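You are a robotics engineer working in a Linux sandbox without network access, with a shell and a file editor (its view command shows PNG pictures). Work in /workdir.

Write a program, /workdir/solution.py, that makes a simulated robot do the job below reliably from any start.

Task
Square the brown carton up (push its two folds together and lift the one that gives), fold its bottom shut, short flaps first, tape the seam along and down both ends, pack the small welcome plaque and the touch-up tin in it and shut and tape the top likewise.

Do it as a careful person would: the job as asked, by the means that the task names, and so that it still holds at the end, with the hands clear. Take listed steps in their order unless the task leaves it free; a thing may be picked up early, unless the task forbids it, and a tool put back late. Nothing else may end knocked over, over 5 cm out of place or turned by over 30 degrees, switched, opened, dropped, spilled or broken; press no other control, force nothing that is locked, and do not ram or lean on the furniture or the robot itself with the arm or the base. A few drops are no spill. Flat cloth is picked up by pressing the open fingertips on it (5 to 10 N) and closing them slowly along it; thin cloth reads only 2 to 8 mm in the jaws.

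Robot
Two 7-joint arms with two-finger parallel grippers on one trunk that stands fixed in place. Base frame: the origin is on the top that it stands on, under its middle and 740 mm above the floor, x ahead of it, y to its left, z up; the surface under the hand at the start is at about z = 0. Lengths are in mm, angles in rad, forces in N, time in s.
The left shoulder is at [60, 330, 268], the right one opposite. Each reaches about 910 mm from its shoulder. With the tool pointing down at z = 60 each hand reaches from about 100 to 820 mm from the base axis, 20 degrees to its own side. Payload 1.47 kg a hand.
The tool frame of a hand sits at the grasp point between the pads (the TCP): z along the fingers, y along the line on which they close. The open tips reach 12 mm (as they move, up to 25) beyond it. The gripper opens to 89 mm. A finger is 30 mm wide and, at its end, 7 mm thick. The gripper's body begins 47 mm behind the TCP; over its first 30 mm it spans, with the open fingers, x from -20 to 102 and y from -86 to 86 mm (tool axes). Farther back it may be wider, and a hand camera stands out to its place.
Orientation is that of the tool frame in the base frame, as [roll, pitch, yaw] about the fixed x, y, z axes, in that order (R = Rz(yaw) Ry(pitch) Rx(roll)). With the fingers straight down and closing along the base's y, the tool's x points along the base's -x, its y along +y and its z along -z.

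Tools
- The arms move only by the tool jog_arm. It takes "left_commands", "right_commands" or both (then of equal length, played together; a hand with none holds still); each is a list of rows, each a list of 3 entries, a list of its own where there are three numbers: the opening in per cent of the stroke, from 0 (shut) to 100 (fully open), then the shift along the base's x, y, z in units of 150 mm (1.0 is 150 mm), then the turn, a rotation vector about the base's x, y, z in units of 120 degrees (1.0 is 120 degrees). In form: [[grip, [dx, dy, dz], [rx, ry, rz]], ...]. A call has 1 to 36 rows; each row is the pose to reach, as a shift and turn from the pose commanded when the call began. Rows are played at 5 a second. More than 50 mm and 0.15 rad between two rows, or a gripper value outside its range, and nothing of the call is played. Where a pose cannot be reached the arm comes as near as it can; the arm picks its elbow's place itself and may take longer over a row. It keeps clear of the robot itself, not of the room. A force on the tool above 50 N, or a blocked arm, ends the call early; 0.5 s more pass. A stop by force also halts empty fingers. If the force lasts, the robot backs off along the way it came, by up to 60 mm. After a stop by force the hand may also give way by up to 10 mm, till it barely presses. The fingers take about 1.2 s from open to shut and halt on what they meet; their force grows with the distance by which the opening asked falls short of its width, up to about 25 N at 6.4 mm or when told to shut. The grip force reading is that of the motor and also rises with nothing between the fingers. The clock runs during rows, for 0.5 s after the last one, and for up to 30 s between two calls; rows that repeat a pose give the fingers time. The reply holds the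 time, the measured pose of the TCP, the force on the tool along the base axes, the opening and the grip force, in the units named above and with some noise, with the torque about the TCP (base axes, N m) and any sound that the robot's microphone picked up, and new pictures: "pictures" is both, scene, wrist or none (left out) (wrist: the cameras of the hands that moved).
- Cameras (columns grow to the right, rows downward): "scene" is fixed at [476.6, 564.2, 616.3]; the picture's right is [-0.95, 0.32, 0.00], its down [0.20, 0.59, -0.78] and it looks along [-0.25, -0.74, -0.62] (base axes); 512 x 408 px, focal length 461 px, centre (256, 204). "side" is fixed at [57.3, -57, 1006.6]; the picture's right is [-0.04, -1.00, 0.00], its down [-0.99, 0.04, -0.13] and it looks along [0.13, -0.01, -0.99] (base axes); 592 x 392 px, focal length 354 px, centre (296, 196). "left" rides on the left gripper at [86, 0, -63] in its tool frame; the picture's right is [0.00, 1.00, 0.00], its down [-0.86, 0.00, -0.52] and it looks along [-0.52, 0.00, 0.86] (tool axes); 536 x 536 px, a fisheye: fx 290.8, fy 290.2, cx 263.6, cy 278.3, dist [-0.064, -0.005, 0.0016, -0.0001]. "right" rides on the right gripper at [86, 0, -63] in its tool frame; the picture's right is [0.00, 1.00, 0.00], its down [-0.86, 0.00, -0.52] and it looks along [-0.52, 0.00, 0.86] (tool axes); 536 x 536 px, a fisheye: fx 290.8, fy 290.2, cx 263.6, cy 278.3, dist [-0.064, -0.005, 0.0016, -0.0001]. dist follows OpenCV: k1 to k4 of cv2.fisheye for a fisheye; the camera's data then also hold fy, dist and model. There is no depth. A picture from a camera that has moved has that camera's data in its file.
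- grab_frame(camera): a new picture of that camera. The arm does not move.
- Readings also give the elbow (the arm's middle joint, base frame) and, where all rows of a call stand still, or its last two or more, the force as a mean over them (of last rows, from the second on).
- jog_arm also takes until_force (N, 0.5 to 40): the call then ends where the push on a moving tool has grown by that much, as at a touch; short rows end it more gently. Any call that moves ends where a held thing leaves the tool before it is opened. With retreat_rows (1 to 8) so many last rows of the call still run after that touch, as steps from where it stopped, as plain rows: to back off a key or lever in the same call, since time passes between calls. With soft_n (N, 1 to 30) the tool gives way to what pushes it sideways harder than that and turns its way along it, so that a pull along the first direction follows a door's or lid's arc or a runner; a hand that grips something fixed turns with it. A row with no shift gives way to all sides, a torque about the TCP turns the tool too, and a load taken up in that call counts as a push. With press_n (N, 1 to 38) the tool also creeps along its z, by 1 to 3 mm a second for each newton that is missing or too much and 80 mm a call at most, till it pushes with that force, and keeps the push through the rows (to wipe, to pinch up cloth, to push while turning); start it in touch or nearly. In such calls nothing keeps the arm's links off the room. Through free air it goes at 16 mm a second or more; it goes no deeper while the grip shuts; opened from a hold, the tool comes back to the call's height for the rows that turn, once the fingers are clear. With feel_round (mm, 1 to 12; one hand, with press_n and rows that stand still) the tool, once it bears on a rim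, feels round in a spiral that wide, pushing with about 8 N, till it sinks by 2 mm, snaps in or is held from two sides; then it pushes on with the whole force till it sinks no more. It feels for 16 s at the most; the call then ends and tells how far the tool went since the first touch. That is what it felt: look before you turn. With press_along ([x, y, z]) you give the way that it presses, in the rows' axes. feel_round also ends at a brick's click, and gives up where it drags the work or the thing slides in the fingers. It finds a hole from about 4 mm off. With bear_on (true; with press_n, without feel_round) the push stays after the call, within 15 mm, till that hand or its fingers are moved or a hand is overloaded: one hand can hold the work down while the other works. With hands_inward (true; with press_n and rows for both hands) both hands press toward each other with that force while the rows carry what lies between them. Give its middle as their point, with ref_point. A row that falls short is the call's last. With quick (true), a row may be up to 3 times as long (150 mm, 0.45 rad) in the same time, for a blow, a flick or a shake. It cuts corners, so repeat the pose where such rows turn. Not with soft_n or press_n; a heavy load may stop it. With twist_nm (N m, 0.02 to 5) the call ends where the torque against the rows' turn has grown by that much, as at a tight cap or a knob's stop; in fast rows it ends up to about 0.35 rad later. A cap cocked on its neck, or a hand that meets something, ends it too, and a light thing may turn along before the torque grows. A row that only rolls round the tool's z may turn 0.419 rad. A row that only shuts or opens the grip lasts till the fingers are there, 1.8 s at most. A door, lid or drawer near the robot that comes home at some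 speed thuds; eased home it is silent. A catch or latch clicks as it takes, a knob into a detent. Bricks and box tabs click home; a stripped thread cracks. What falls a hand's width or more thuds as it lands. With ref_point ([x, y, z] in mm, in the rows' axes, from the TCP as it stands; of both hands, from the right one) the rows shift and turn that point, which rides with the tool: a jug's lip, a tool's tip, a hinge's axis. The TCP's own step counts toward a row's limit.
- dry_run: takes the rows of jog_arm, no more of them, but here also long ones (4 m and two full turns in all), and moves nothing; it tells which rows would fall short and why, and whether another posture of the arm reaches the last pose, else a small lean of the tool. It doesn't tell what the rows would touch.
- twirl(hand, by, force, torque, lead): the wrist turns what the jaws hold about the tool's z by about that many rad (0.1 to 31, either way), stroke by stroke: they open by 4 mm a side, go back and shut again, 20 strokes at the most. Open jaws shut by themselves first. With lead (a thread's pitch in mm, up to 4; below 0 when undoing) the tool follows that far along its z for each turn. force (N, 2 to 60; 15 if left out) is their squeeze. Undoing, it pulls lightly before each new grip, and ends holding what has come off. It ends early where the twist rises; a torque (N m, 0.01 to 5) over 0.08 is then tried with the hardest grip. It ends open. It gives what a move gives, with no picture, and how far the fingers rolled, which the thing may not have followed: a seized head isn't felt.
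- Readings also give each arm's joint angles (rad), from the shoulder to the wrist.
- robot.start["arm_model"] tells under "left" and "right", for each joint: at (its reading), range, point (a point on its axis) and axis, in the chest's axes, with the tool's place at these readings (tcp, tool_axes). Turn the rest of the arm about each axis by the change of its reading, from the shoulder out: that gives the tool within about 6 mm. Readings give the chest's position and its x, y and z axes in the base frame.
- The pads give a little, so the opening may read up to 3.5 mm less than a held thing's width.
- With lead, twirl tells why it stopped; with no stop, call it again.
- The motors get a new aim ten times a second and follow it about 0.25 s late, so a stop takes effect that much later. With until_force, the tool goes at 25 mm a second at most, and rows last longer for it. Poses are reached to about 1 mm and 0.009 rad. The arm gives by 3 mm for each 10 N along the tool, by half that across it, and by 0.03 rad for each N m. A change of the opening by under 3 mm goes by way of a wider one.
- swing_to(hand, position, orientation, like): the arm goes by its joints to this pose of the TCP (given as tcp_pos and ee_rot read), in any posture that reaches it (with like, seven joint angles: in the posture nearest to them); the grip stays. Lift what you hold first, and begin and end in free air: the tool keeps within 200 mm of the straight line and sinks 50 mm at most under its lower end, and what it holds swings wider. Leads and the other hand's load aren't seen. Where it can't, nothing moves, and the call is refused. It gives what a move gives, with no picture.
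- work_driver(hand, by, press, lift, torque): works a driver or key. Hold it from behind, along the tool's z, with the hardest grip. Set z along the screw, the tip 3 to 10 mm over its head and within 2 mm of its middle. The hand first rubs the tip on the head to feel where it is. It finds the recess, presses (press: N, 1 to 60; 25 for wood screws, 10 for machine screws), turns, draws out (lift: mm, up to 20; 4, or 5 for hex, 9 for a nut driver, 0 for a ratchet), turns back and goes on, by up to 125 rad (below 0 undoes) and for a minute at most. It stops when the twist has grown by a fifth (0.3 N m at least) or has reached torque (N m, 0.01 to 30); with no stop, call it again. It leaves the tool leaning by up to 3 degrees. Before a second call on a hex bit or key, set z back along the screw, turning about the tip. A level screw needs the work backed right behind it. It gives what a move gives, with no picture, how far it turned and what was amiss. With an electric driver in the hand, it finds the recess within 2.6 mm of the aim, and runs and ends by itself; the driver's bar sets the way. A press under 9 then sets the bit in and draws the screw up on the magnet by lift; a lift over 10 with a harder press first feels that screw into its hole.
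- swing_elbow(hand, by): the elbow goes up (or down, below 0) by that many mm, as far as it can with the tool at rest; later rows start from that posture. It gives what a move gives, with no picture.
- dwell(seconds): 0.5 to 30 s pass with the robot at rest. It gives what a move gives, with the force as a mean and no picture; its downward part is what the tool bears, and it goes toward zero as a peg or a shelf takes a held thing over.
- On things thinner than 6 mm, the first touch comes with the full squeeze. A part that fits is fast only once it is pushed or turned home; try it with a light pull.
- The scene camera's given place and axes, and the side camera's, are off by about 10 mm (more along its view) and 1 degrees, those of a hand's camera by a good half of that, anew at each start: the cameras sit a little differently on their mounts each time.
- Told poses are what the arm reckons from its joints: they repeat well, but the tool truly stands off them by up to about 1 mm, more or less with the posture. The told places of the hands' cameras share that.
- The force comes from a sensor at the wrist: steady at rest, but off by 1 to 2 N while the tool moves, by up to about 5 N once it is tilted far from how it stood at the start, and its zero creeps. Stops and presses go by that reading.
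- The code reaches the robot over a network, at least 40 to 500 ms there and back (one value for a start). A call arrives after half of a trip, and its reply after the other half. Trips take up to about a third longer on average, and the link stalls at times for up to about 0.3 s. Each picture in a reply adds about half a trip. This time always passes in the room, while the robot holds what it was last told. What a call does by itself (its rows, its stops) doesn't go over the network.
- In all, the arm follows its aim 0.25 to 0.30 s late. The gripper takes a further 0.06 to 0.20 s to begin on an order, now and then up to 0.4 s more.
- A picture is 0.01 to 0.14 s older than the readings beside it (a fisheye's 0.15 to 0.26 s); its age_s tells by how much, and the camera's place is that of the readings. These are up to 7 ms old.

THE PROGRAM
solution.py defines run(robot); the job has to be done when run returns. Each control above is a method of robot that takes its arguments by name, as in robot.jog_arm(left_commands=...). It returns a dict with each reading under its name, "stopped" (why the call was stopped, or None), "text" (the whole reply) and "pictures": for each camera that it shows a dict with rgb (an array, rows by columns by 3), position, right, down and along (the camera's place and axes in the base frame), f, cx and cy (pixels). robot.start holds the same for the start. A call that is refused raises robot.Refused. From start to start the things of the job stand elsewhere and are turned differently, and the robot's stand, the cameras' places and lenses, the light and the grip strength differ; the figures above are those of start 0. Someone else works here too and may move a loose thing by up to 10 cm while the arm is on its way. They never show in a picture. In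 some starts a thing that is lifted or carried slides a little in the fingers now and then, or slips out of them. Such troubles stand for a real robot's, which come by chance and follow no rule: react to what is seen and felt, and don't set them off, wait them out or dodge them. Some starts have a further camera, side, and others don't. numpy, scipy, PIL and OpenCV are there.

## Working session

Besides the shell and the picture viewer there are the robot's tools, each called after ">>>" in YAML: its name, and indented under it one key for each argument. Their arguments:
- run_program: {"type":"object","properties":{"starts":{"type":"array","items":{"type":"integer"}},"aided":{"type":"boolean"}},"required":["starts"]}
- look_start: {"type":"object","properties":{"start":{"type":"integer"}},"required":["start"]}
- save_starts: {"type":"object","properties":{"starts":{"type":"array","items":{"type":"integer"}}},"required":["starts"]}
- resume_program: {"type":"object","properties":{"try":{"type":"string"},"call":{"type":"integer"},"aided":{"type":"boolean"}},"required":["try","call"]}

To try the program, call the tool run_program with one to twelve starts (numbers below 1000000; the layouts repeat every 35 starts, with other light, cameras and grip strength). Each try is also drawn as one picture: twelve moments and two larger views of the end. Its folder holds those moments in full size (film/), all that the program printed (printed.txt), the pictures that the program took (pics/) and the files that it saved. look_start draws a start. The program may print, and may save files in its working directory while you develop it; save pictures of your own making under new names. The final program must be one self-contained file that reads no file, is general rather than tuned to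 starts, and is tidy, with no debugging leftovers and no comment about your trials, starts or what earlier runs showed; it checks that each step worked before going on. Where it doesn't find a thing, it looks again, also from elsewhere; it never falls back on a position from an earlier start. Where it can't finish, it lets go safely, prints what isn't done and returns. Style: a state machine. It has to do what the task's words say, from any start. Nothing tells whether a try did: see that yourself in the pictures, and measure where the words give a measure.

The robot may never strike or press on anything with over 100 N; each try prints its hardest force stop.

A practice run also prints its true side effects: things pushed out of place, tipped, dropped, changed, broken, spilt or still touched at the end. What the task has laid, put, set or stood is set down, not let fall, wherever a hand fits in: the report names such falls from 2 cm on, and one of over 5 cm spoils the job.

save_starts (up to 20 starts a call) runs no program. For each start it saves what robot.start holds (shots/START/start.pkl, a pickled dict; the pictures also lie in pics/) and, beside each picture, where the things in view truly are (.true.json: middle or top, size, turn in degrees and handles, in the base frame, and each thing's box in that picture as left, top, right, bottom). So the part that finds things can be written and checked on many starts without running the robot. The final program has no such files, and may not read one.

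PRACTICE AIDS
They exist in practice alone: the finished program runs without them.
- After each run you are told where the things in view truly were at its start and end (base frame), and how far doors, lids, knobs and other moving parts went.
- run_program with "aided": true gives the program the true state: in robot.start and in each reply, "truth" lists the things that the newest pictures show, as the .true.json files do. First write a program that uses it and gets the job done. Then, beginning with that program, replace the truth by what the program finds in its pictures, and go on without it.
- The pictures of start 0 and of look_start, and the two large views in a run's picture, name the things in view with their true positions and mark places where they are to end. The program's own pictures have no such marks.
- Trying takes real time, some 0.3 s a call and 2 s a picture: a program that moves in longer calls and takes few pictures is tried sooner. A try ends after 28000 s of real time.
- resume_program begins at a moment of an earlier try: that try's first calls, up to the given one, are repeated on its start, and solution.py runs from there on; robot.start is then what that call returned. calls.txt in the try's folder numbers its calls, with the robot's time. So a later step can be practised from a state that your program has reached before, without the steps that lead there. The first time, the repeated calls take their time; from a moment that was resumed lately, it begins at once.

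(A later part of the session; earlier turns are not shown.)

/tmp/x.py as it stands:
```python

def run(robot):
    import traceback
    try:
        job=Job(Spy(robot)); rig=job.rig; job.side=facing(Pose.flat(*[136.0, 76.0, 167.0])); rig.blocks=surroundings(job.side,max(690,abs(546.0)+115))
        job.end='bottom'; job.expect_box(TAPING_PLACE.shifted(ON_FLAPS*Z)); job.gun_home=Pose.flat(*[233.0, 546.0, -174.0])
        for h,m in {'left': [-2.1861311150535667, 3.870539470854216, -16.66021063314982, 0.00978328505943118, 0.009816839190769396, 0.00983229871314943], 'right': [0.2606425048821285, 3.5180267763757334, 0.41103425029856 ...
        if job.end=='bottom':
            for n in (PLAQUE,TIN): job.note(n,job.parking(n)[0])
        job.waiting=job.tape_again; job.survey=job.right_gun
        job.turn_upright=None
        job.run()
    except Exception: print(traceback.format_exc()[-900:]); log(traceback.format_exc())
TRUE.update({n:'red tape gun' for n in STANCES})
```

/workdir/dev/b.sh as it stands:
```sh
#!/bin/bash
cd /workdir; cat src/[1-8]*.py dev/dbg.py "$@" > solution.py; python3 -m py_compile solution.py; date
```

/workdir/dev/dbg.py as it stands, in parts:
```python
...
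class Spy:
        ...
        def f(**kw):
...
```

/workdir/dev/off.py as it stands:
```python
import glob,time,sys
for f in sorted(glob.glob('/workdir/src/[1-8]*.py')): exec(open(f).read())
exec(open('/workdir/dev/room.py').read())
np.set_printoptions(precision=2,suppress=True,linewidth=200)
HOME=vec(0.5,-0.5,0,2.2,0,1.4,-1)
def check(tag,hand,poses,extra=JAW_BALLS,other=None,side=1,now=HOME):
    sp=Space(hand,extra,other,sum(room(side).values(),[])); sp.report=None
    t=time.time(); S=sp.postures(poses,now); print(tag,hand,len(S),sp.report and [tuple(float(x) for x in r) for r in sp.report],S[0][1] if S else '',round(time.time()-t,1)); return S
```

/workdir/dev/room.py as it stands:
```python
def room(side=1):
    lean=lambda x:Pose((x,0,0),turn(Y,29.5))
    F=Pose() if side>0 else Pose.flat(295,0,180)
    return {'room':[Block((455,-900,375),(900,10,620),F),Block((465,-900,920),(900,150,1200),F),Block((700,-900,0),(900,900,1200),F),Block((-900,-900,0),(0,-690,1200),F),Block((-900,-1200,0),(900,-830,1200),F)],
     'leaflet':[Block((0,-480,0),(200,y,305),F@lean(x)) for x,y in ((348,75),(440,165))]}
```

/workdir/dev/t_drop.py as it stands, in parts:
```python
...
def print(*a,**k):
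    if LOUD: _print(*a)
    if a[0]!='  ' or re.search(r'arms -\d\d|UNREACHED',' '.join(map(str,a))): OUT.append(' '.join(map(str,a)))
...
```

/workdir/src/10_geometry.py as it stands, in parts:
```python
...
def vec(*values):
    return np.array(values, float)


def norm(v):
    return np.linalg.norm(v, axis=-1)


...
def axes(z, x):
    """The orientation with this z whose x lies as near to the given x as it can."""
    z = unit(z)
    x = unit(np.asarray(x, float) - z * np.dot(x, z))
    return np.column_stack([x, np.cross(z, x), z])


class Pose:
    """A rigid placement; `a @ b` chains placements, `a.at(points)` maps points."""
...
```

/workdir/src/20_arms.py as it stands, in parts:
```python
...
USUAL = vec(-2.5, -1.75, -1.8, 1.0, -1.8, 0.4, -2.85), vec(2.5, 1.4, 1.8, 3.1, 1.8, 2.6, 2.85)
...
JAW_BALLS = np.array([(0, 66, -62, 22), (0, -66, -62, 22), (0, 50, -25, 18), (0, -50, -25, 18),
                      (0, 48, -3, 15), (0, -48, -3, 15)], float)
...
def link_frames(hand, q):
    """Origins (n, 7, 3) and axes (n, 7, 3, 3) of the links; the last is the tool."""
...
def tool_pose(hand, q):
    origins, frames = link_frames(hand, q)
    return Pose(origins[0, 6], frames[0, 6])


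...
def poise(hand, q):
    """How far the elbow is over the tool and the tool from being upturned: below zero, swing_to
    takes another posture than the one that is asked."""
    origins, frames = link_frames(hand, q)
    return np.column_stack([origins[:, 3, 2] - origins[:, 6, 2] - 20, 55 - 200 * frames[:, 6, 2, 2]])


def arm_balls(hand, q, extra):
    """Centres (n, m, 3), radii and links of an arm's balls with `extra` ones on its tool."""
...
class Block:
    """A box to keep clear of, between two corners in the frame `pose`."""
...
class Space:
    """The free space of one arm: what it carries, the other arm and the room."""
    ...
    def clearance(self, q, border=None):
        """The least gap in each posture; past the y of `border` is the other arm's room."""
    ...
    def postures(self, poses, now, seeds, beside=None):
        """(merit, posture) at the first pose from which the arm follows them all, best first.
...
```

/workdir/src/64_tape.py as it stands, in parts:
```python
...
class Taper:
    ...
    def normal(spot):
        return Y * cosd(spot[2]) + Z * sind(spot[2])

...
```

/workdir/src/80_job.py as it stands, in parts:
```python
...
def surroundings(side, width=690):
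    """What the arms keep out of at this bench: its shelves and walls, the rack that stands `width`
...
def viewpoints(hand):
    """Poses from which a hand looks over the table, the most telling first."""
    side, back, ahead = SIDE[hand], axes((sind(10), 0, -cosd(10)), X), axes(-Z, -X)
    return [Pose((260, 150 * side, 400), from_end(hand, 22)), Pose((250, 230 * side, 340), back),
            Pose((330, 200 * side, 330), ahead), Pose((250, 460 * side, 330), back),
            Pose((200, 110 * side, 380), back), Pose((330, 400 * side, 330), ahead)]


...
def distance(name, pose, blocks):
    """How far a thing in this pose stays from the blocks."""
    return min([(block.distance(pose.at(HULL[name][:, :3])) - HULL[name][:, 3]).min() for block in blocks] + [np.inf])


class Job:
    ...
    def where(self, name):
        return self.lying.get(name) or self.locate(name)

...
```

```bash
cd /workdir && sed 's/W=90.*K\[[^]]*\] p90 r-*0 y[-0-9]*//; s/##.*//' runs/073_start1136/log.txt | grep -v "grab_frame\|dwell" | cut -c1-170 | sed -n 1,135p
```

```text
STATE right_gun
1 swing 503.1 R[260,-150,400] F[-0.6,-0.6,-0.2] w0   
2 swing 506.7 L[237,198,464] F[-0.1,0.0,-0.3] w0   
3 swing 509.7 L[260,150,400] F[0.1,-0.1,0.0] w0   
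7 swing 514.0 L[250,230,339] F[-0.3,-0.2,-0.5] w0   
8 swing 516.5 R[250,-230,340] F[-0.4,0.4,0.2] w0   
12 swing 522.9 L[330,200,331] F[-0.1,-0.2,-0.5] w0   
13 swing 527.4 R[330,-200,330] F[-0.2,0.3,0.0] w0   
SEE tape gun [174. 431. -93.] match 0.92/215 6 err [-0.2 -0.3] 0.5
STATE tape_again
17 swing 537.4 L[260,150,400] F[-0.4,-0.3,-0.2] w0   
18 swing 543.3 R[260,-150,400] F[-0.3,-0.6,-0.4] w0   
SEE box [198. -28.  -2.  -1.  90.  90.  92.  92.] match 0.85/337 2 err [-1.1  1.2] -0.2
STATE tape
SEE box [198. -28.  -2.  -1.  90.  90.  92.  92.] match 0.85/330 2 err [-1.1  1.3] -0.2
tack share 1.0
25 jog_a 549.1 R[260,-150,400] F[-0.4,-0.4,-0.1] w48   
26 swing 550.7 L[260,150,470] F[-0.2,-0.1,-0.9] w0   
27 swing 553.4 L[269,568,510] F[-0.3,-0.2,-0.4] w0   
28 swing 554.8 L[213,583,416] F[-0.4,-0.7,-0.1] w0   
29 swing 556.1 L[-20,550,330] F[-0.1,-0.5,-0.5] w0   
30 jog_a 558.9 L[-20,550,330] F[-0.3,-0.1,-0.7] w0   
31 swing 561.7 L[292,450,220] F[-0.1,0.0,-0.4] w0   
32 swing 563.8 L[242,211,239] F[0.0,0.0,-0.4] w0   
33 swing 565.8 L[55,157,258] F[-0.1,-0.3,-0.6] w0   
34 swing 567.8 L[211,294,276] F[-0.2,-0.6,-0.2] w0   
35 swing 569.1 L[190,294,182] F[-0.2,-0.2,-0.1] w0   
36 jog_a 574.0 L[191,294,87] F[-0.6,-0.1,0.8] w0   !! stopped in row 4 (left hand): touch 
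37 jog_a 575.1 L[191,294,87] F[-4.9,1.0,14.3] w0   
38 jog_a 576.0 L[191,294,87] F[-4.1,0.7,10.9] w0   
39 jog_a 579.1 L[251,295,87] F[-2.5,3.4,11.8] w0   
40 jog_a 580.9 L[250,294,184] F[-0.6,-0.3,-0.9] w0   
TROUBLE the tape gun had to be dragged free
41 jog_a 582.4 L[261,294,221] F[-0.4,-0.1,-0.6] w0   
42 jog_a 585.9 L[261,294,290] F[-0.7,-0.7,-0.3] w0   
STATE right_gun
43 swing 588.5 L[260,150,400] F[-0.2,-0.2,0.0] w0   
47 swing 592.7 L[250,230,340] F[-0.7,-0.4,-0.5] w0   
48 swing 595.2 R[250,-230,340] F[-0.4,0.5,0.1] w48   
52 swing 601.6 L[330,200,330] F[-0.3,-0.5,-0.4] w0   
53 swing 606.0 R[330,-200,330] F[-0.3,0.3,0.0] w48   
SEE tape gun [193. 422. -82.] match 0.87/224 6 err [ 0.6 -0.1] 0.3
STATE tape_again
57 swing 615.9 L[260,150,400] F[-0.5,-0.4,-0.3] w0   
58 swing 621.9 R[260,-150,400] F[-0.6,-0.5,-0.2] w48   
SEE box [198. -27.  -2.  -1.  90.  90.  91.  92.] match 0.84/338 2 err [-1.2  2. ] -0.2
STATE tape
SEE box [198. -27.  -2.  -1.  90.  90.  91.  91.] match 0.84/339 2 err [-1.2  1.9] -0.2
tack share 1.0
65 jog_a 627.0 R[260,-150,400] F[-0.4,-0.7,-0.1] w48   
66 swing 629.8 L[471,336,435] F[-0.5,-0.6,-0.5] w0   
67 swing 632.6 L[340,504,421] F[-0.3,-0.2,-0.6] w0   
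68 swing 634.0 L[142,570,384] F[-0.1,-0.9,-0.8] w0   
69 swing 635.4 L[-20,550,330] F[-0.3,0.1,-0.4] w0   
70 jog_a 636.7 R[260,-150,400] F[-0.3,-0.5,0.0] w48   
71 jog_a 639.5 R[260,-150,400] F[-0.2,-0.7,0.0] w48   
72 jog_a 640.6 L[-20,550,330] F[-0.1,-0.4,-0.2] w0   
73 swing 644.8 L[379,348,241] F[-0.5,-0.5,-0.5] w0   
74 swing 647.6 L[315,483,379] F[-0.3,-0.2,-0.6] w0   
75 swing 649.8 L[234,291,181] F[-0.1,-0.3,-0.2] w0   
76 jog_a 654.7 L[233,291,86] F[-0.7,-0.4,0.6] w0   !! stopped in row 4 (left hand): touch 
77 jog_a 655.8 L[234,291,86] F[-5.2,0.9,14.1] w0   
78 jog_a 656.8 L[234,291,86] F[-4.1,0.6,10.4] w0   
79 jog_a 660.1 L[286,321,86] F[-4.2,-0.4,10.1] w0   
80 jog_a 661.8 L[286,321,184] F[-0.6,-0.4,-0.5] w0   
TROUBLE the tape gun had to be dragged free
81 jog_a 663.3 L[296,321,221] F[-0.7,-0.6,-1.1] w0   
82 jog_a 666.8 L[296,321,290] F[-0.5,-0.5,-0.4] w0   
STATE right_gun
83 swing 669.6 L[260,150,400] F[0.5,-0.3,-0.9] w0   
87 swing 673.8 L[250,230,340] F[-0.3,-0.5,-0.3] w0   
88 swing 676.4 R[250,-230,340] F[-0.3,0.3,0.2] w48   
92 swing 682.8 L[330,200,330] F[-0.4,-0.2,-0.4] w0   
93 swing 687.2 R[330,-200,330] F[-0.4,0.1,0.2] w48   
SEE tape gun [244. 451. -81.] match 0.95/191 6 err [ 0.9 -0.3] 0.1
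STATE tape_again
97 swing 697.2 L[260,150,400] F[-0.4,-0.4,-0.3] w0   
98 swing 703.1 R[260,-150,400] F[-0.9,-0.6,0.0] w48   
SEE box [198. -27.  -2.  -1.  90.  90.  92.  91.] match 0.83/334 2 err [-1.2  1.6] -0.2
STATE tape
SEE box [198. -28.  -2.  -1.  90.  90.  92.  92.] match 0.84/332 2 err [-1.2  1.5] -0.3
tack share 1.0
105 jog_a 708.3 R[260,-150,400] F[-0.9,-0.4,-0.1] w48   
106 swing 710.9 L[431,284,426] F[-0.3,-0.8,0.0] w0   
107 swing 713.3 L[372,354,361] F[-0.5,-0.1,-0.3] w0   
108 swing 715.6 L[120,572,410] F[0.0,0.0,-0.5] w0   
109 swing 716.9 L[-19,550,330] F[-0.4,-0.1,-0.3] w0   
110 jog_a 719.9 L[-20,550,329] F[-0.6,-0.3,-0.5] w48   
111 swing 721.8 L[249,417,137] F[-0.4,-0.2,-0.4] w48   
SEE tape gun [244. 449. -81.] match 0.85/147 1 err [ 0.8 -2.1] -0.4
114 jog_a 724.4 L[248,415,102] F[0.2,-0.4,-0.3] w48   
115 jog_a 727.8 L[249,415,37] F[-0.3,-0.3,-0.3] w48   
116 jog_a 729.3 L[249,415,37] F[-0.3,-0.2,-0.5] w22   
117 jog_a 731.4 L[249,415,137] F[-0.5,-0.3,-0.7] w0   
TROUBLE the tape gun has slipped out of the hand
118 jog_a 732.2 L[249,415,137] F[-0.2,-0.4,-0.6] w0   !! stopped in row 1 (left hand): the held thing left the tool; the commanded pose is now the measured one 
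119 jog_a 733.8 L[248,421,177] F[-0.4,-0.6,0.1] w0   
120 jog_a 739.0 L[248,421,290] F[0.0,-0.6,-0.6] w0   
STATE right_gun
121 swing 740.9 L[337,480,342] F[-0.8,-0.5,-0.6] w0   
122 swing 743.3 L[352,194,312] F[-0.2,-0.1,-0.6] w0   
123 swing 744.6 L[260,150,401] F[0.2,-0.2,-0.6] w0   
127 swing 748.9 L[250,230,340] F[-0.3,-0.4,-0.5] w0   
128 swing 751.4 R[250,-230,340] F[-0.1,0.1,0.3] w48   
132 swing 757.9 L[330,200,330] F[-0.4,-0.6,-0.6] w0   
133 swing 762.2 R[330,-200,330] F[-0.4,0.2,0.2] w48   
SEE tape gun [224. 466. -83.] match 0.96/163 6 err [-0.3  0.7] 0.5
STATE tape_again
137 swing 772.3 L[260,150,400] F[-0.4,-0.2,-0.7] w0   
138 swing 778.2 R[260,-150,400] F[-0.5,-0.7,-0.1] w48   
SEE box [198. -28.  -2.  -1.  90.  90.  92.  92.] match 0.87/335 2 err [-1.2  1.5] -0.2
STATE tape
SEE box [198. -28.  -2.  -1.  90.  90.  92.  92.] match 0.85/333 2 err [-1.2  1.5] -0.2
tack share 1.0
145 jog_a 783.4 R[260,-150,400] F[-0.5,-0.9,0.1] w48   
146 swing 785.0 L[260,149,470] F[-0.5,-0.5,-0.2] w0   
147 swing 788.0 L[308,581,532] F[-0.1,-0.9,-0.3] w0   
148 swing 789.9 L[40,515,411] F[-0.1,-0.6,-0.5] w0   
149 swing 791.1 L[-20,550,330] F[-0.1,-0.7,-0.5] w0   
150 jog_a 793.1 L[-20,550,330] F[-0.5,-0.9,-0.9] w48   
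151 swing 795.3 L[227,432,137] F[-0.1,-0.2,-0.3] w48   
SEE tape gun [224. 464. -84.] match 0.84/147 1 err [-0.2 -1.2] -0.1
154 jog_a 797.9 L[227,429,102] F[0.0,-0.2,-0.7] w48   
155 jog_a 801.2 L[227,430,37] F[-0.4,-0.8,-0.4] w48   
156 jog_a 802.7 L[227,429,37] F[-0.3,-0.3,-0.5] w22   
157 jog_a 804.9 L[227,430,137] F[-0.3,-0.1,-4.7] w22   
158 swing 807.1 L[404,311,129] F[0.2,0.4,-2.8] w22   
159 swing 809.1 L[419,292,268] F[-0.4,-0.4,-4.9] w22   
160 swing 810.6 L[295,219,137] F[-0.5,-0.2,-4.7] w22   
161 jog_a 811.7 L[295,220,107] F[0.2,-0.8,-1.0] w22   
162 jog_a 816.4 L[296,219,38] F[-0.3,-0.8,-0.7] w22   !! stopped in row 19 (left hand): touch 
163 jog_a 817.7 L[296,219,38] F[-0.5,-0.4,-0.3] w43   
164 jog_a 819.5 L[296,219,138] F[-0.7,-0.8,-0.1] w43   
165 jog_a 820.4 R[260,-150,400] F[-0.5,-0.1,0.1] w48   
166 swing 822.2 L[358,330,319] F[-0.4,-0.3,-0.6] w43   
```

```bash
cd /workdir && python3 dev/mkfall.py 072_start1138 199 tack && dev/b.sh dev/full.py /tmp/x.py; cat /tmp/d0.txt | wc -l; cat /tmp/d0.txt | awk 'NR<5 || NF>13 || /FAIL/ || /[3-9][0-9]s/' | cut -c1-220
```

```text
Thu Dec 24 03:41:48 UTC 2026
26
FAIL 82  roller [ 156. -228.] 147 r:drag r:drag r:drag r:drag r:drag 39s 5 the tape gun on its roller had to be dragged free
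ok   92  hub [184. 220.] 14 r:drag l:hub l:hub l:nose r:gun r:gun 63s 1 the tape gun on its hub had to be dragged free
FAIL 148  hub [ 193. -278.] -13  72s 5 the tape gun on its hub cannot be moved
FAIL 34 T gun [ 301. -278.] 13  24s 5 the tape gun cannot be moved
FAIL 162  gun [161. 195.] -123 r:drag l:gun l:gun l:gun l:gun l:gun l:gun l:gun l:gun l:gun l:gun l:gun l:gun l:gun l:gun l:gun l:gun 55s 5 the tape gun had to be dragged free the tape gun cannot be brought to its place
FAIL 168  gun [282. 319.] -76 l:gun l:gun l:gun l:gun l:gun l:gun l:gun l:gun l:gun l:gun l:gun l:gun l:gun l:gun l:gun l:gun l:gun l:gun l:gun l:gun 62s 5 the tape gun cannot be brought to its place
ok   198  nose [ 174. -356.] -90 r:drag r:nose r:gun 8s 1 the tape gun on its nose had to be dragged free
FAIL 202  gun [ 228. -282.] -31  17s 5 the tape gun cannot be moved
```

>>> resume_program:
  try: "072_start1138"
  call: 199
  aided: true

```text
start 1138: the program ran to its end; ended at 1031 s after 226 calls; force stops 0; side effects: none; picture: runs/074_start1138/film.png
truly, at the start (base frame, mm): brown carton middle [148.0, -137.0, 2.0], turned -90.0 degrees; small welcome plaque middle [236.0, 69.0, 10.0], turned 180.0 degrees; brown carton inside top [103.0, -137.0, 89.0], turned -90.0 degrees; touch-up tin middle [318.0, 187.0, 23.0], turned 70.0 degrees; carton leaflet middle [488.0, -222.0, 133.0], turned -90.0 degrees; brown carton back top flap middle [242.0, -307.0, 12.0], turned to 0.0 degrees (shut 90.0, open 0.0); brown carton back wall middle [148.0, -307.0, 12.0], turned to 178.0 degrees (shut 90.0, open 0.0); brown carton front top flap middle [242.0, -137.0, 2.0], turned to 0.0 degrees (shut 90.0, open 0.0); brown carton left top flap middle [238.0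, -102.0, 9.0], turned to 0.0 degrees (shut 90.0, open 0.0); brown carton left wall middle [148.0, -102.0, 9.0], turned to 2.0 degrees (shut 90.0, open 0.0); brown carton back bottom flap middle [54.0, -307.0, 12.0], turned to 0.0 degrees (shut 90.0, open 0.0)
truly, at the end (base frame, mm): brown carton middle [58.0, 5.0, 137.0], turned -113.0 degrees; small welcome plaque middle [457.0, 305.0, 10.0], turned -180.0 degrees; brown carton inside top [138.0, -29.0, 181.0], turned -113.0 degrees; touch-up tin middle [394.0, 212.0, 23.0], turned 115.0 degrees; brown carton left bottom flap middle [168.0, 44.0, 185.0], turned to 87.5 degrees (shut 90.0, open 0.0); brown carton left wall middle [185.0, 83.0, 137.0], turned to 89.9 degrees (shut 90.0, open 0.0); brown carton back bottom flap middle [187.0, -50.0, 214.0], turned to 51.6 degrees (shut 90.0, open 0.0); brown carton front bottom flap middle [89.0, -8.0, 214.0], turned to 51.5 degrees (shut 90.0, open 0.0); brown carton left top flap middle [185.0, 83.0, 47.0], turned to -0.0 degrees (shut 90.0, open 0.0); brown carton back wall middle [218.0, -63.0, 137.0], turned to 90.1 degrees (shut 90.0, open 0.0); brown carton right bottom flap middle [107.0, -101.0, 185.0], turned to 87.5 degrees (shut 90.0, open 0.0); brown carton right wall middle [91.0, -141.0, 137.0], turned to 89.9 degrees (shut 90.0, open 0.0); brown carton back top flap middle [217.0, -62.0, 43.0], turned to 0.7 degrees (shut 90.0, open 0.0); brown carton front top flap middle [58.0, 5.0, 43.0], turned to 0.5 degrees (shut 90.0, open 0.0); brown carton right top flap middle [91.0, -141.0, 47.0], turned to 0.0 degrees (shut 90.0, open 0.0); carton leaflet middle [488.0, -222.0, 133.0], turned -90.0 degrees
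truly, parts that move: brown carton back top flap turns from 90 (shut) to 0 (open) degrees: 0 at the start, 0 to 1.5 on the way, 0.7 at the end; brown carton back wall turns from 90 (shut) to 0 (open) degrees: 178 at the start, 71 to 178 on the way, 90.1 at the end; brown carton front top flap turns from 90 (shut) to 0 (open) degrees: 0 at the start, 0 to 2.5 on the way, 0.5 at the end; brown carton left top flap turns from 90 (shut) to 0 (open) degrees: 0 at the start, 0 to 0 on the way, -0 at the end; brown carton left wall turns from 90 (shut) to 0 (open) degrees: 2 at the start, 2 to 109 on the way, 89.9 at the end; brown carton back bottom flap turns from 90 (shut) to 0 (open) degrees: 0 at the start, -2.5 to 90.3 on the way, 51.6 at the end; brown carton left bottom flap turns from 90 (shut) to 0 (open) degrees: 0 at the start, 0 to 143.6 on the way, 87.5 at the end; brown carton front bottom flap turns from 90 (shut) to 0 (open) degrees: 0 at the start, -1.5 to 90.3 on the way, 51.5 at the end
right_gun (bottom): the tape gun is not to be seen
right_gun (bottom): the tape gun is not to be seen
right_gun (bottom): the tape gun is not to be seen
right_gun (bottom): the tape gun is not to be seen
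right_gun (bottom): the tape gun is not to be seen
tack (bottom): the right arm finds no way to [  70. -195.  222.]
tack (bottom): the right arm finds no way to [  70. -195.  222.]
tack (bottom): the right arm finds no way to [  70. -195.  222.]
tack (bottom): the right arm finds no way to [  70. -194.  222.]
tack (bottom): the right arm finds no way to [  70. -194.  222.]
tack (bottom): the right arm finds no way to [  70. -195.  222.]
tack (bottom): the right arm finds no way to [  70. -195.  222.]
tack (bottom): the right arm finds no way to [  70. -195.  222.]
Not done: square the carton up, fold the bottom shut, tape the bottom, pack the plaque, pack the tin, fold the top shut, tape the top
```

```bash
cd /workdir && sed 's/W=90.*K\[/K[/; s/ p90 r-*0//; s/##.*//' runs/074_start1138/log.txt | grep -v "grab_frame\|dwell\|NONE" | cut -c1-170 | awk 'NR<48 || /STATE|TROUBLE|SEE|!!/' | head -90
```

```text
STATE right_gun
1 swing 368.6 L[211,65,357] F[0.3,0.1,0.4] w89 K[206,-21,137] y-4  
2 swing 371.2 L[238,105,378] F[-0.4,0.1,0.4] w89 K[206,-21,137] y-4  
3 swing 373.8 L[260,150,400] F[0.0,0.1,0.4] w89 K[206,-21,137] y-4  
4 swing 376.7 R[260,-150,400] F[-0.2,-0.2,-3.4] w22 K[206,-21,137] y-4  
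8 swing 380.0 L[250,230,340] F[-0.4,0.4,0.7] w89 K[206,-20,137] y-4  
9 swing 382.4 R[250,-230,340] F[-0.5,0.1,-4.2] w22 K[206,-20,137] y-4  
13 swing 387.8 L[330,200,330] F[-0.2,0.2,0.6] w89 K[206,-20,137] y-4  
14 swing 392.2 R[330,-200,330] F[-0.3,0.2,-4.5] w22 K[138,-26,137] y-21  
18 swing 408.3 L[249,460,330] F[-0.2,0.3,0.3] w89 K[138,-26,137] y-21  
19 swing 411.1 R[250,-460,330] F[-0.5,0.1,-4.2] w22 K[138,-26,137] y-21  
23 swing 429.3 L[200,110,380] F[-0.1,0.6,0.4] w89 K[138,-27,137] y-21  
24 swing 431.6 R[200,-110,380] F[-0.5,0.1,-4.1] w22 K[138,-26,137] y-21  
28 swing 454.4 L[330,400,330] F[-0.1,0.2,0.5] w89 K[138,-27,137] y-21  
29 swing 457.7 R[330,-400,330] F[0.1,0.4,-4.3] w22 K[138,-27,137] y-21  
TROUBLE the tape gun is not to be seen
STATE right_gun
33 swing 482.3 L[260,150,400] F[0.4,0.2,0.7] w89 K[138,-27,137] y-21  
34 swing 484.2 R[260,-150,400] F[-0.4,-0.4,-3.8] w22 K[138,-26,137] y-21  
38 swing 487.7 L[250,230,340] F[-0.4,0.4,0.3] w89 K[138,-26,137] y-21  
39 swing 490.0 R[250,-230,340] F[-0.6,0.2,-4.5] w22 K[138,-26,137] y-21  
43 swing 495.6 L[330,200,330] F[0.0,0.2,0.3] w89 K[138,-26,137] y-21  
44 swing 499.9 R[330,-200,330] F[-0.3,0.3,-4.2] w22 K[138,-28,137] y-22  
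48 swing 516.0 L[250,460,330] F[-0.2,-0.1,0.3] w89 K[138,-28,137] y-22  
49 swing 518.8 R[250,-460,330] F[-0.6,0.0,-4.2] w22 K[138,-28,137] y-22  
53 swing 536.8 L[200,110,380] F[-0.1,0.2,0.5] w89 K[138,-29,137] y-22  
54 swing 539.0 R[200,-110,380] F[-0.1,0.2,-4.2] w22 K[138,-28,137] y-23  
58 swing 561.7 L[330,400,330] F[0.2,-0.1,0.7] w89 K[138,-29,137] y-22  
59 swing 565.0 R[330,-400,330] F[-0.1,0.9,-4.7] w22 K[138,-29,137] y-22  
TROUBLE the tape gun is not to be seen
STATE right_gun
63 swing 588.4 L[260,150,400] F[0.1,0.2,0.6] w89 K[138,-29,137] y-22  
64 swing 590.3 R[260,-150,400] F[-0.2,0.0,-3.6] w22 K[138,-28,137] y-22  
68 swing 593.8 L[250,230,340] F[0.0,0.4,0.4] w89 K[138,-28,137] y-22  
69 swing 596.1 R[250,-230,340] F[-0.4,-0.2,-4.2] w22 K[138,-28,137] y-22  
73 swing 601.7 L[330,200,330] F[0.2,0.2,0.6] w89 K[138,-28,137] y-22  
74 swing 606.0 R[331,-200,330] F[0.2,0.1,-4.0] w22 K[138,-29,137] y-23  
78 swing 621.7 L[250,460,330] F[-0.1,0.4,0.3] w89 K[138,-29,137] y-23  
79 swing 624.5 R[250,-460,330] F[-0.2,0.0,-4.1] w22 K[138,-29,137] y-23  
83 swing 642.6 L[200,110,380] F[0.1,0.6,0.4] w89 K[138,-29,137] y-23  
84 swing 644.8 R[199,-110,380] F[-0.5,-0.2,-4.3] w22 K[138,-29,137] y-23  
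88 swing 667.5 L[330,400,330] F[0.5,0.2,0.5] w89 K[138,-29,137] y-23  
89 swing 670.8 R[330,-400,330] F[-0.3,-0.3,-4.0] w22 K[138,-29,137] y-23  
TROUBLE the tape gun is not to be seen
STATE right_gun
93 swing 694.6 L[259,150,400] F[0.5,0.1,0.5] w89 K[138,-29,137] y-23  
94 swing 696.5 R[260,-149,400] F[0.2,-0.5,-3.5] w22 K[138,-29,137] y-23  
TROUBLE the tape gun is not to be seen
STATE right_gun
134 swing 829.9 R[314,-205,336] F[0.0,-0.2,0.0] w0 K[138,-29,137] y-23  !! stopped (right hand): the held thing left the tool; the commanded pose is now the measured one 
TROUBLE the tape gun is not to be seen
STATE right_gun
SEE tape gun [ 339. -454.   88.] match 0.93/199 6 err [ 0.2 -0.6] 0.4
STATE tack
SEE box [164. -40.  -6.  -8.  86.  86.  51.  47.] match 0.32/351 2 err [ 26.6 -10.9] 16.5
SEE box [137. -30. -23.  -2.  86.  86.  51.  52.] match 0.87/330 2 err [-0.6 -1. ] 0.0
TROUBLE the right arm finds no way to [  70. -195.  222.]
STATE tack
SEE box [137. -30. -23.  -2.  86.  86.  51.  52.] match 0.87/330 2 err [-0.7 -1. ] -0.0
TROUBLE the right arm finds no way to [  70. -195.  222.]
STATE tack
SEE box [137. -30. -23.  -2.  86.  86.  51.  52.] match 0.87/330 2 err [-0.8 -0.9] -0.0
TROUBLE the right arm finds no way to [  70. -195.  222.]
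STATE tack
SEE box [137. -30. -23.  -2.  86.  86.  51.  52.] match 0.87/330 2 err [-0.8 -0.8] -0.0
TROUBLE the right arm finds no way to [  70. -194.  222.]
STATE tack
SEE box [137. -30. -23.  -2.  86.  86.  51.  52.] match 0.87/330 2 err [-0.9 -0.8] -0.1
TROUBLE the right arm finds no way to [  70. -194.  222.]
STATE tack
SEE box [137. -30. -23.  -2.  86.  86.  51.  52.] match 0.88/330 2 err [-0.5 -1. ] -0.0
TROUBLE the right arm finds no way to [  70. -195.  222.]
STATE tack
SEE box [137. -30. -23.  -2.  86.  86.  51.  52.] match 0.87/330 2 err [-0.7 -0.9] -0.1
TROUBLE the right arm finds no way to [  70. -195.  222.]
STATE tack
SEE box [137. -30. -23.  -2.  86.  86.  51.  52.] match 0.87/330 2 err [-0.6 -1. ] -0.0
TROUBLE the right arm finds no way to [  70. -195.  222.]
```

View /workdir/runs/074_start1138/film.png

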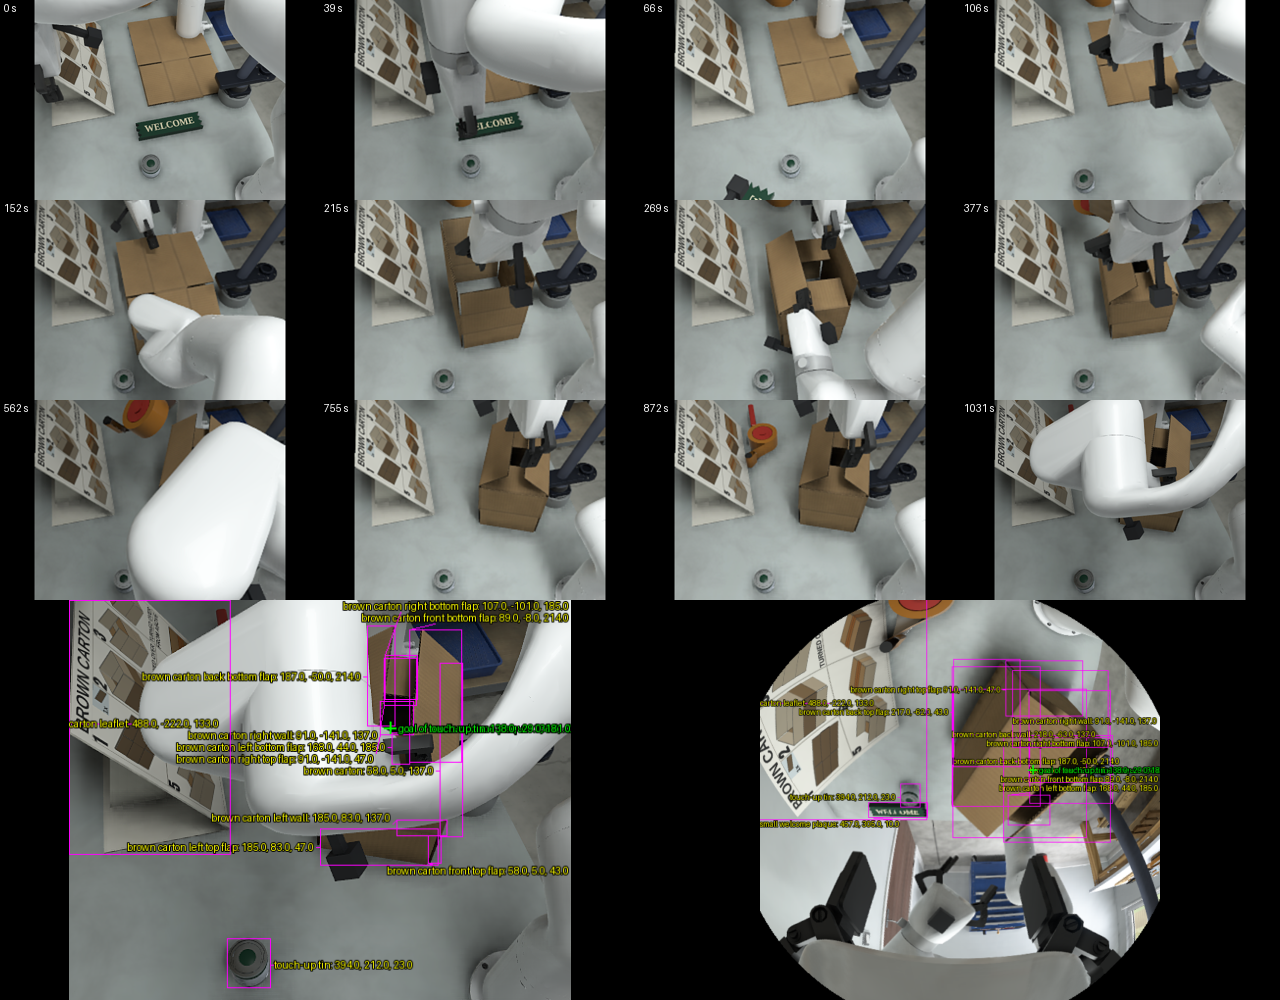

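```bash
cd /workdir && cat > /tmp/t.py <<'EOF'
exec(open('/workdir/dev/off.py').read())
for name,P in (('aside',viewpoints(LEFT)[3]),('behind',Pose((-20,550,330),axes(-Z,-X))),('out',Pose((150,580,330),axes(-Z,-X))),('fwd',Pose((330,400,330),axes(-Z,-X)))):
    sp=Space(LEFT,JAW_BALLS,None,[])
    for m,q in sp.postures([P],vec(0.222,0.339,0.459,1.562,-0.154,1.281,-2.44),60)[:2]:
        c,r,l=arm_balls(LEFT,q,JAW_BALLS); print(name,q,c[0,2].round(),c[0,3].round(),c[0,7].round(),c[0,8].round())
EOF
python3 /tmp/t.py; sed -n 25,60p src/62_flaps.py; cat src/61_turn.py
```

```text
aside [-0.64 -1.   -0.04  2.53  0.07  1.48 -0.67] [ 98. 252. 279.] [ 42. 235. 314.] [-144.  236.  469.] [-155.  266.  478.]
aside [-0.69 -1.   -0.01  2.53  0.1   1.48 -0.7 ] [101. 254. 279.] [ 47. 234. 314.] [-137.  225.  470.] [-149.  255.  480.]
behind [-2.28 -0.88  0.22  2.42  0.17  1.59  1.  ] [134. 374. 281.] [152. 323. 322.] [157. 168. 502.] [128. 161. 517.]
behind [-2.29 -0.88  0.22  2.42  0.17  1.59  1.  ] [134. 375. 281.] [152. 324. 322.] [159. 168. 502.] [130. 162. 517.]
out [-1.45 -0.74  0.15  2.36  0.1   1.52  1.79] [143. 307. 283.] [118. 265. 331.] [  5. 180. 523.] [-20. 197. 536.]
out [-1.66 -0.77  0.28  2.36  0.2   1.54  1.68] [146. 324. 282.] [130. 277. 329.] [ 46. 168. 521.] [ 20. 182. 537.]
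fwd [ 1.02 -1.09 -0.68  2.28 -0.61  1.8  -2.63] [-22. 301. 277.] [-35. 361. 307.] [-15. 583. 413.] [ 11. 604. 407.]
fwd [ 1.1  -1.15 -0.7   2.27 -0.65  1.85 -2.57] [-24. 308. 276.] [-33. 370. 303.] [  2. 595. 398.] [ 29. 614. 391.]


def on_flap(R, hinge, outward, angle, radius):
    """The shut fingertips touching the outside of a flap."""
    along, normal = flap_axes(outward, angle)
    tip = SHUT_TIPS.mean(0)
    stand_off = 2 - ((SHUT_TIPS - tip) @ R.T @ normal).min()
    return placed(R, tip, hinge + radius * along + stand_off * normal)


def slide_carton(rig, box, goal, top=137):
    """Takes the standing carton between the open hands, which squares it, and sets it at the goal."""
    def hands(pose, gap, lift=0):
        return {hand: pose @ placed(turn(Y, 32) @ from_end(hand, 28), (-15, 0, 12),
                                    (0, SIDE[hand] * (124 + gap), 12 + lift)) for hand in HANDS}

    rig.set_grips(100, 100)
    rig.blocks[CARTON] = carton_block(box, top)
    course = [hands(box, 35, 70), hands(box, 25), hands(box, 0), hands(goal, 0), hands(goal, 35, 70)]
    rig.travel_both({hand: [poses[hand] for poses in course] for hand in HANDS}, [CARTON])
    need(rig.move_both(hands(box, 25), until_force=12) and rig.move_both(hands(box, -2.5), step=5),
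         "the hands were stopped beside the carton")
    way = [hands(pose, -2.5, 2) for pose in line(box, goal, 7, 0.04)] + [hands(goal, -2.5)]
    arrived = rig.play({hand: [poses[hand] for poses in way] for hand in HANDS})
    need(arrived, "the carton was stopped on its way")
    rig.blocks[CARTON] = carton_block(goal, top)
    rig.move_both(hands(goal, 25), step=8)
    rig.move_both(hands(goal, 35, 70))


def fold_short_flaps(rig, box, deepest):
    """Folds both short flaps in at once, far past level, since they spring back."""
    def pushing(hand, angle):
        R = turn(Y, np.interp(angle, (0, 80), (8, 0))) @ from_end(hand, np.interp(angle, (100, 160), (15, 0)))
        return box @ on_flap(R, vec(0, 122 * SIDE[hand], 46.5), SIDE[hand] * Y, angle, 58)

# ---------------------------------------------------------------- turning the carton over
# A hold is (x, y, z, yaw, roll, lean, gap): the point between the hands and the carton's heading,
# how the hands are rolled about its length and lean on its ends, and their distance from those.

BENCH = 245                     # how far ahead both hands can roll freely
ON_FLAPS = 137                  # height of the carton's middle while it stands on open flaps
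SQUEEZE = -3


def holding(hand, hold):
    x, y, z, yaw, roll, lean, gap = hold
    R = turn(Y, roll) @ axes((0, -SIDE[hand] * cosd(lean), -sind(lean)), Z)
    return Pose.flat(x, y, yaw, z) @ placed(R, (0, 0, 23.2), SIDE[hand] * (124 + gap + 15 * abs(sind(lean))) * Y)


def carry(rig, holds, step, **options):
    way = []
    for start, end in zip(holds, holds[1:]):
        count = max(len(line(holding(hand, start), holding(hand, end), step, 0.1)) for hand in HANDS)
        way += list(np.linspace(start, end, count + 1)[1:])
    return rig.play({hand: [holding(hand, hold) for hold in way] for hand in HANDS}, **options)


def roll_carton(rig, places):
    """Takes the carton between the fingertips, carries it through these holds and lets go."""
    holds = [(*places[0], 42)] + [(*place, SQUEEZE) for place in places] + [(*places[-1], 25)]
    rig.set_grips(50, 50)
    rig.travel_both({hand: [holding(hand, hold) for hold in holds] for hand in HANDS}, [CARTON])
    before = rig.force(LEFT) - rig.force(RIGHT)
    held = carry(rig, holds[:2], 5, until_force=30) and (rig.force(LEFT) - rig.force(RIGHT) - before)[1] > 7
    if not held:
        carry(rig, holds[1::-1], 5)
    need(held, "the hands do not feel the carton between them")
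    need(carry(rig, holds[1:-2], 20) and carry(rig, holds[-3:-1], 8), "the carton was stopped on its way")
    carry(rig, holds[-2:], 5)


def stand_carton(rig, tube, side):
    """From lying on its side to standing bottom up; side 1: the bottom is the near end."""
    half, whole = ((270, -15), (315, -9)) if side > 0 else ((180, -3), (135, 10))
    roll_carton(rig, [(*tube.p, tube.yaw, 225, -15), (BENCH - 13 * side, 0, 175, 0, 225, -15),
                      (BENCH - 10 * side, 0, 190 - 10 * side, 0, *half), (BENCH, 0, 170, 0, *whole),
                      (BENCH, 0, ON_FLAPS, 0, *whole)])


def flip_carton(rig, box):
    """From bottom up to upright."""
    roll_carton(rig, [(*box.p[:2], 120, box.yaw, 235, -15), (BENCH, 0, 200, 0, 235, -15),
                      (BENCH + 10, 0, 220, 0, 190, -7.5), (BENCH + 10, 0, 220, 0, 145, 0),
                      (BENCH + 10, 0, 220, 0, 100, 7.5), (BENCH, 0, 200, 0, 55, 15),
                      (BENCH, 0, 100, 0, 55, 18), (BENCH, 0, 69, 0, 55, 18)])
```

```bash
cd /workdir && cat > /tmp/t.py <<'EOF'
exec(open('/workdir/dev/off.py').read())
rng=np.random.default_rng(0); W=Block((150,-100,0),(450,400,480))
sl=Space(LEFT,JAW_BALLS,None,sum({**surroundings(1),**surroundings(-1)}.values(),[])); sr=Space(RIGHT,JAW_BALLS,None,sl.blocks)
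M=vec(-1,1,-1,1,-1,1,-1)
def score(q):
    c,r,l=arm_balls(LEFT,q,JAW_BALLS); o,f=link_frames(LEFT,q); d=W.distance(c)-r
    ok=(f[:,6,2,2]<-.85)&(o[:,6,2]>250)&(poise(LEFT,q).min(1)>60)&(sl.clearance(q)>70)&(sr.clearance(q*M)>70)
    return np.where(ok,d[:,2]+d[:,3]+d[:,4:].min(1)-8*norm(q-vec(-.4,-.9,0,2.3,-.35,1.5,-2)),-999)
q=rng.uniform(*USUAL,(150000,7)); s=np.concatenate([score(a) for a in np.split(q,30)]); best=q[np.argsort(-s)[:6]]
for b in best:
    for sd in (.3,.2,.1,.1,.05):
        c=np.clip(np.vstack([b,b+rng.normal(0,sd,(1500,7))]),*USUAL); b=c[score(c).argmax()]
    c,r,l=arm_balls(LEFT,b,JAW_BALLS); print(b,score(b[None]),c[0,2].round(),c[0,7].round(),tool_pose(LEFT,b).p.round(),(W.distance(c)-r)[0,4:].min().round())
print(tool_pose(RIGHT,b*M).p)
EOF
python3 /tmp/t.py
```

```text
[ 1.   -0.63  0.06  1.91  0.22  2.25 -2.01] [235.26] [-18. 294. 284.] [ 26. 461. 537.] [ 83. 171. 455.] 23.0
[ 1.17 -0.91  0.14  2.27  0.4   2.18  1.96] [247.9] [-24. 312. 280.] [ 18. 525. 493.] [-16. 210. 388.] 45.0
[ 1.14 -0.91  0.15  2.25  0.36  2.16  0.25] [269.91] [-24. 309. 280.] [ 11. 523. 494.] [ -3. 205. 388.] 55.0
[ 1.22 -0.36 -0.24  1.67 -0.14  1.77 -2.5 ] [179.8] [-22. 308. 287.] [ 90. 412. 556.] [292.  66. 480.] -25.0
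[ 1.16 -0.9   0.14  2.25  0.37  2.18 -1.48] [284.63] [-24. 310. 280.] [ 16. 523. 495.] [ -9. 209. 390.] 63.0
[ 1.13 -0.93  0.18  2.23  0.4   2.29  2.15] [265.46] [-24. 308. 280.] [  6. 525. 491.] [-24. 233. 399.] 63.0
[ -24.16 -427.46  398.83]
```

```bash
cd /workdir && sed -i 's/^M=.*/M=1/; s/(o\[:,6,2\]>250)/(o[:,6,2]>250)\&(o[:,6,1]>450)/; s/>70)/>50)/g' /tmp/t.py && python3 /tmp/t.py
```

```text
[ 0.7  -0.63 -0.78  1.71 -0.53  2.2   0.95] [271.98] [ -4. 272. 284.] [-26. 491. 507.] [265. 541. 440.] 88.0
[ 0.23 -0.53 -0.61  1.86 -0.38  1.74  2.06] [208.1] [ 31. 250. 285.] [-54. 425. 530.] [317. 565. 418.] 89.0
[ 0.13 -0.49 -0.48  1.94 -0.54  1.62  2.14] [196.78] [ 39. 247. 286.] [-46. 409. 539.] [336. 586. 418.] 95.0
[-0.12 -0.5  -0.24  1.92 -0.48  1.65  1.85] [154.01] [ 61. 244. 286.] [-52. 373. 544.] [321. 568. 449.] 86.0
[-0.07 -0.43 -0.34  1.72 -0.27  1.88  0.76] [168.84] [ 57. 245. 286.] [-36. 383. 548.] [305. 534. 467.] 92.0
[-0.08 -0.44 -0.45  1.93 -0.29  1.64 -1.37] [174.26] [ 58. 245. 286.] [-46. 385. 544.] [314. 576. 394.] 82.0
[ 314.27 -576.13  394.47]
```

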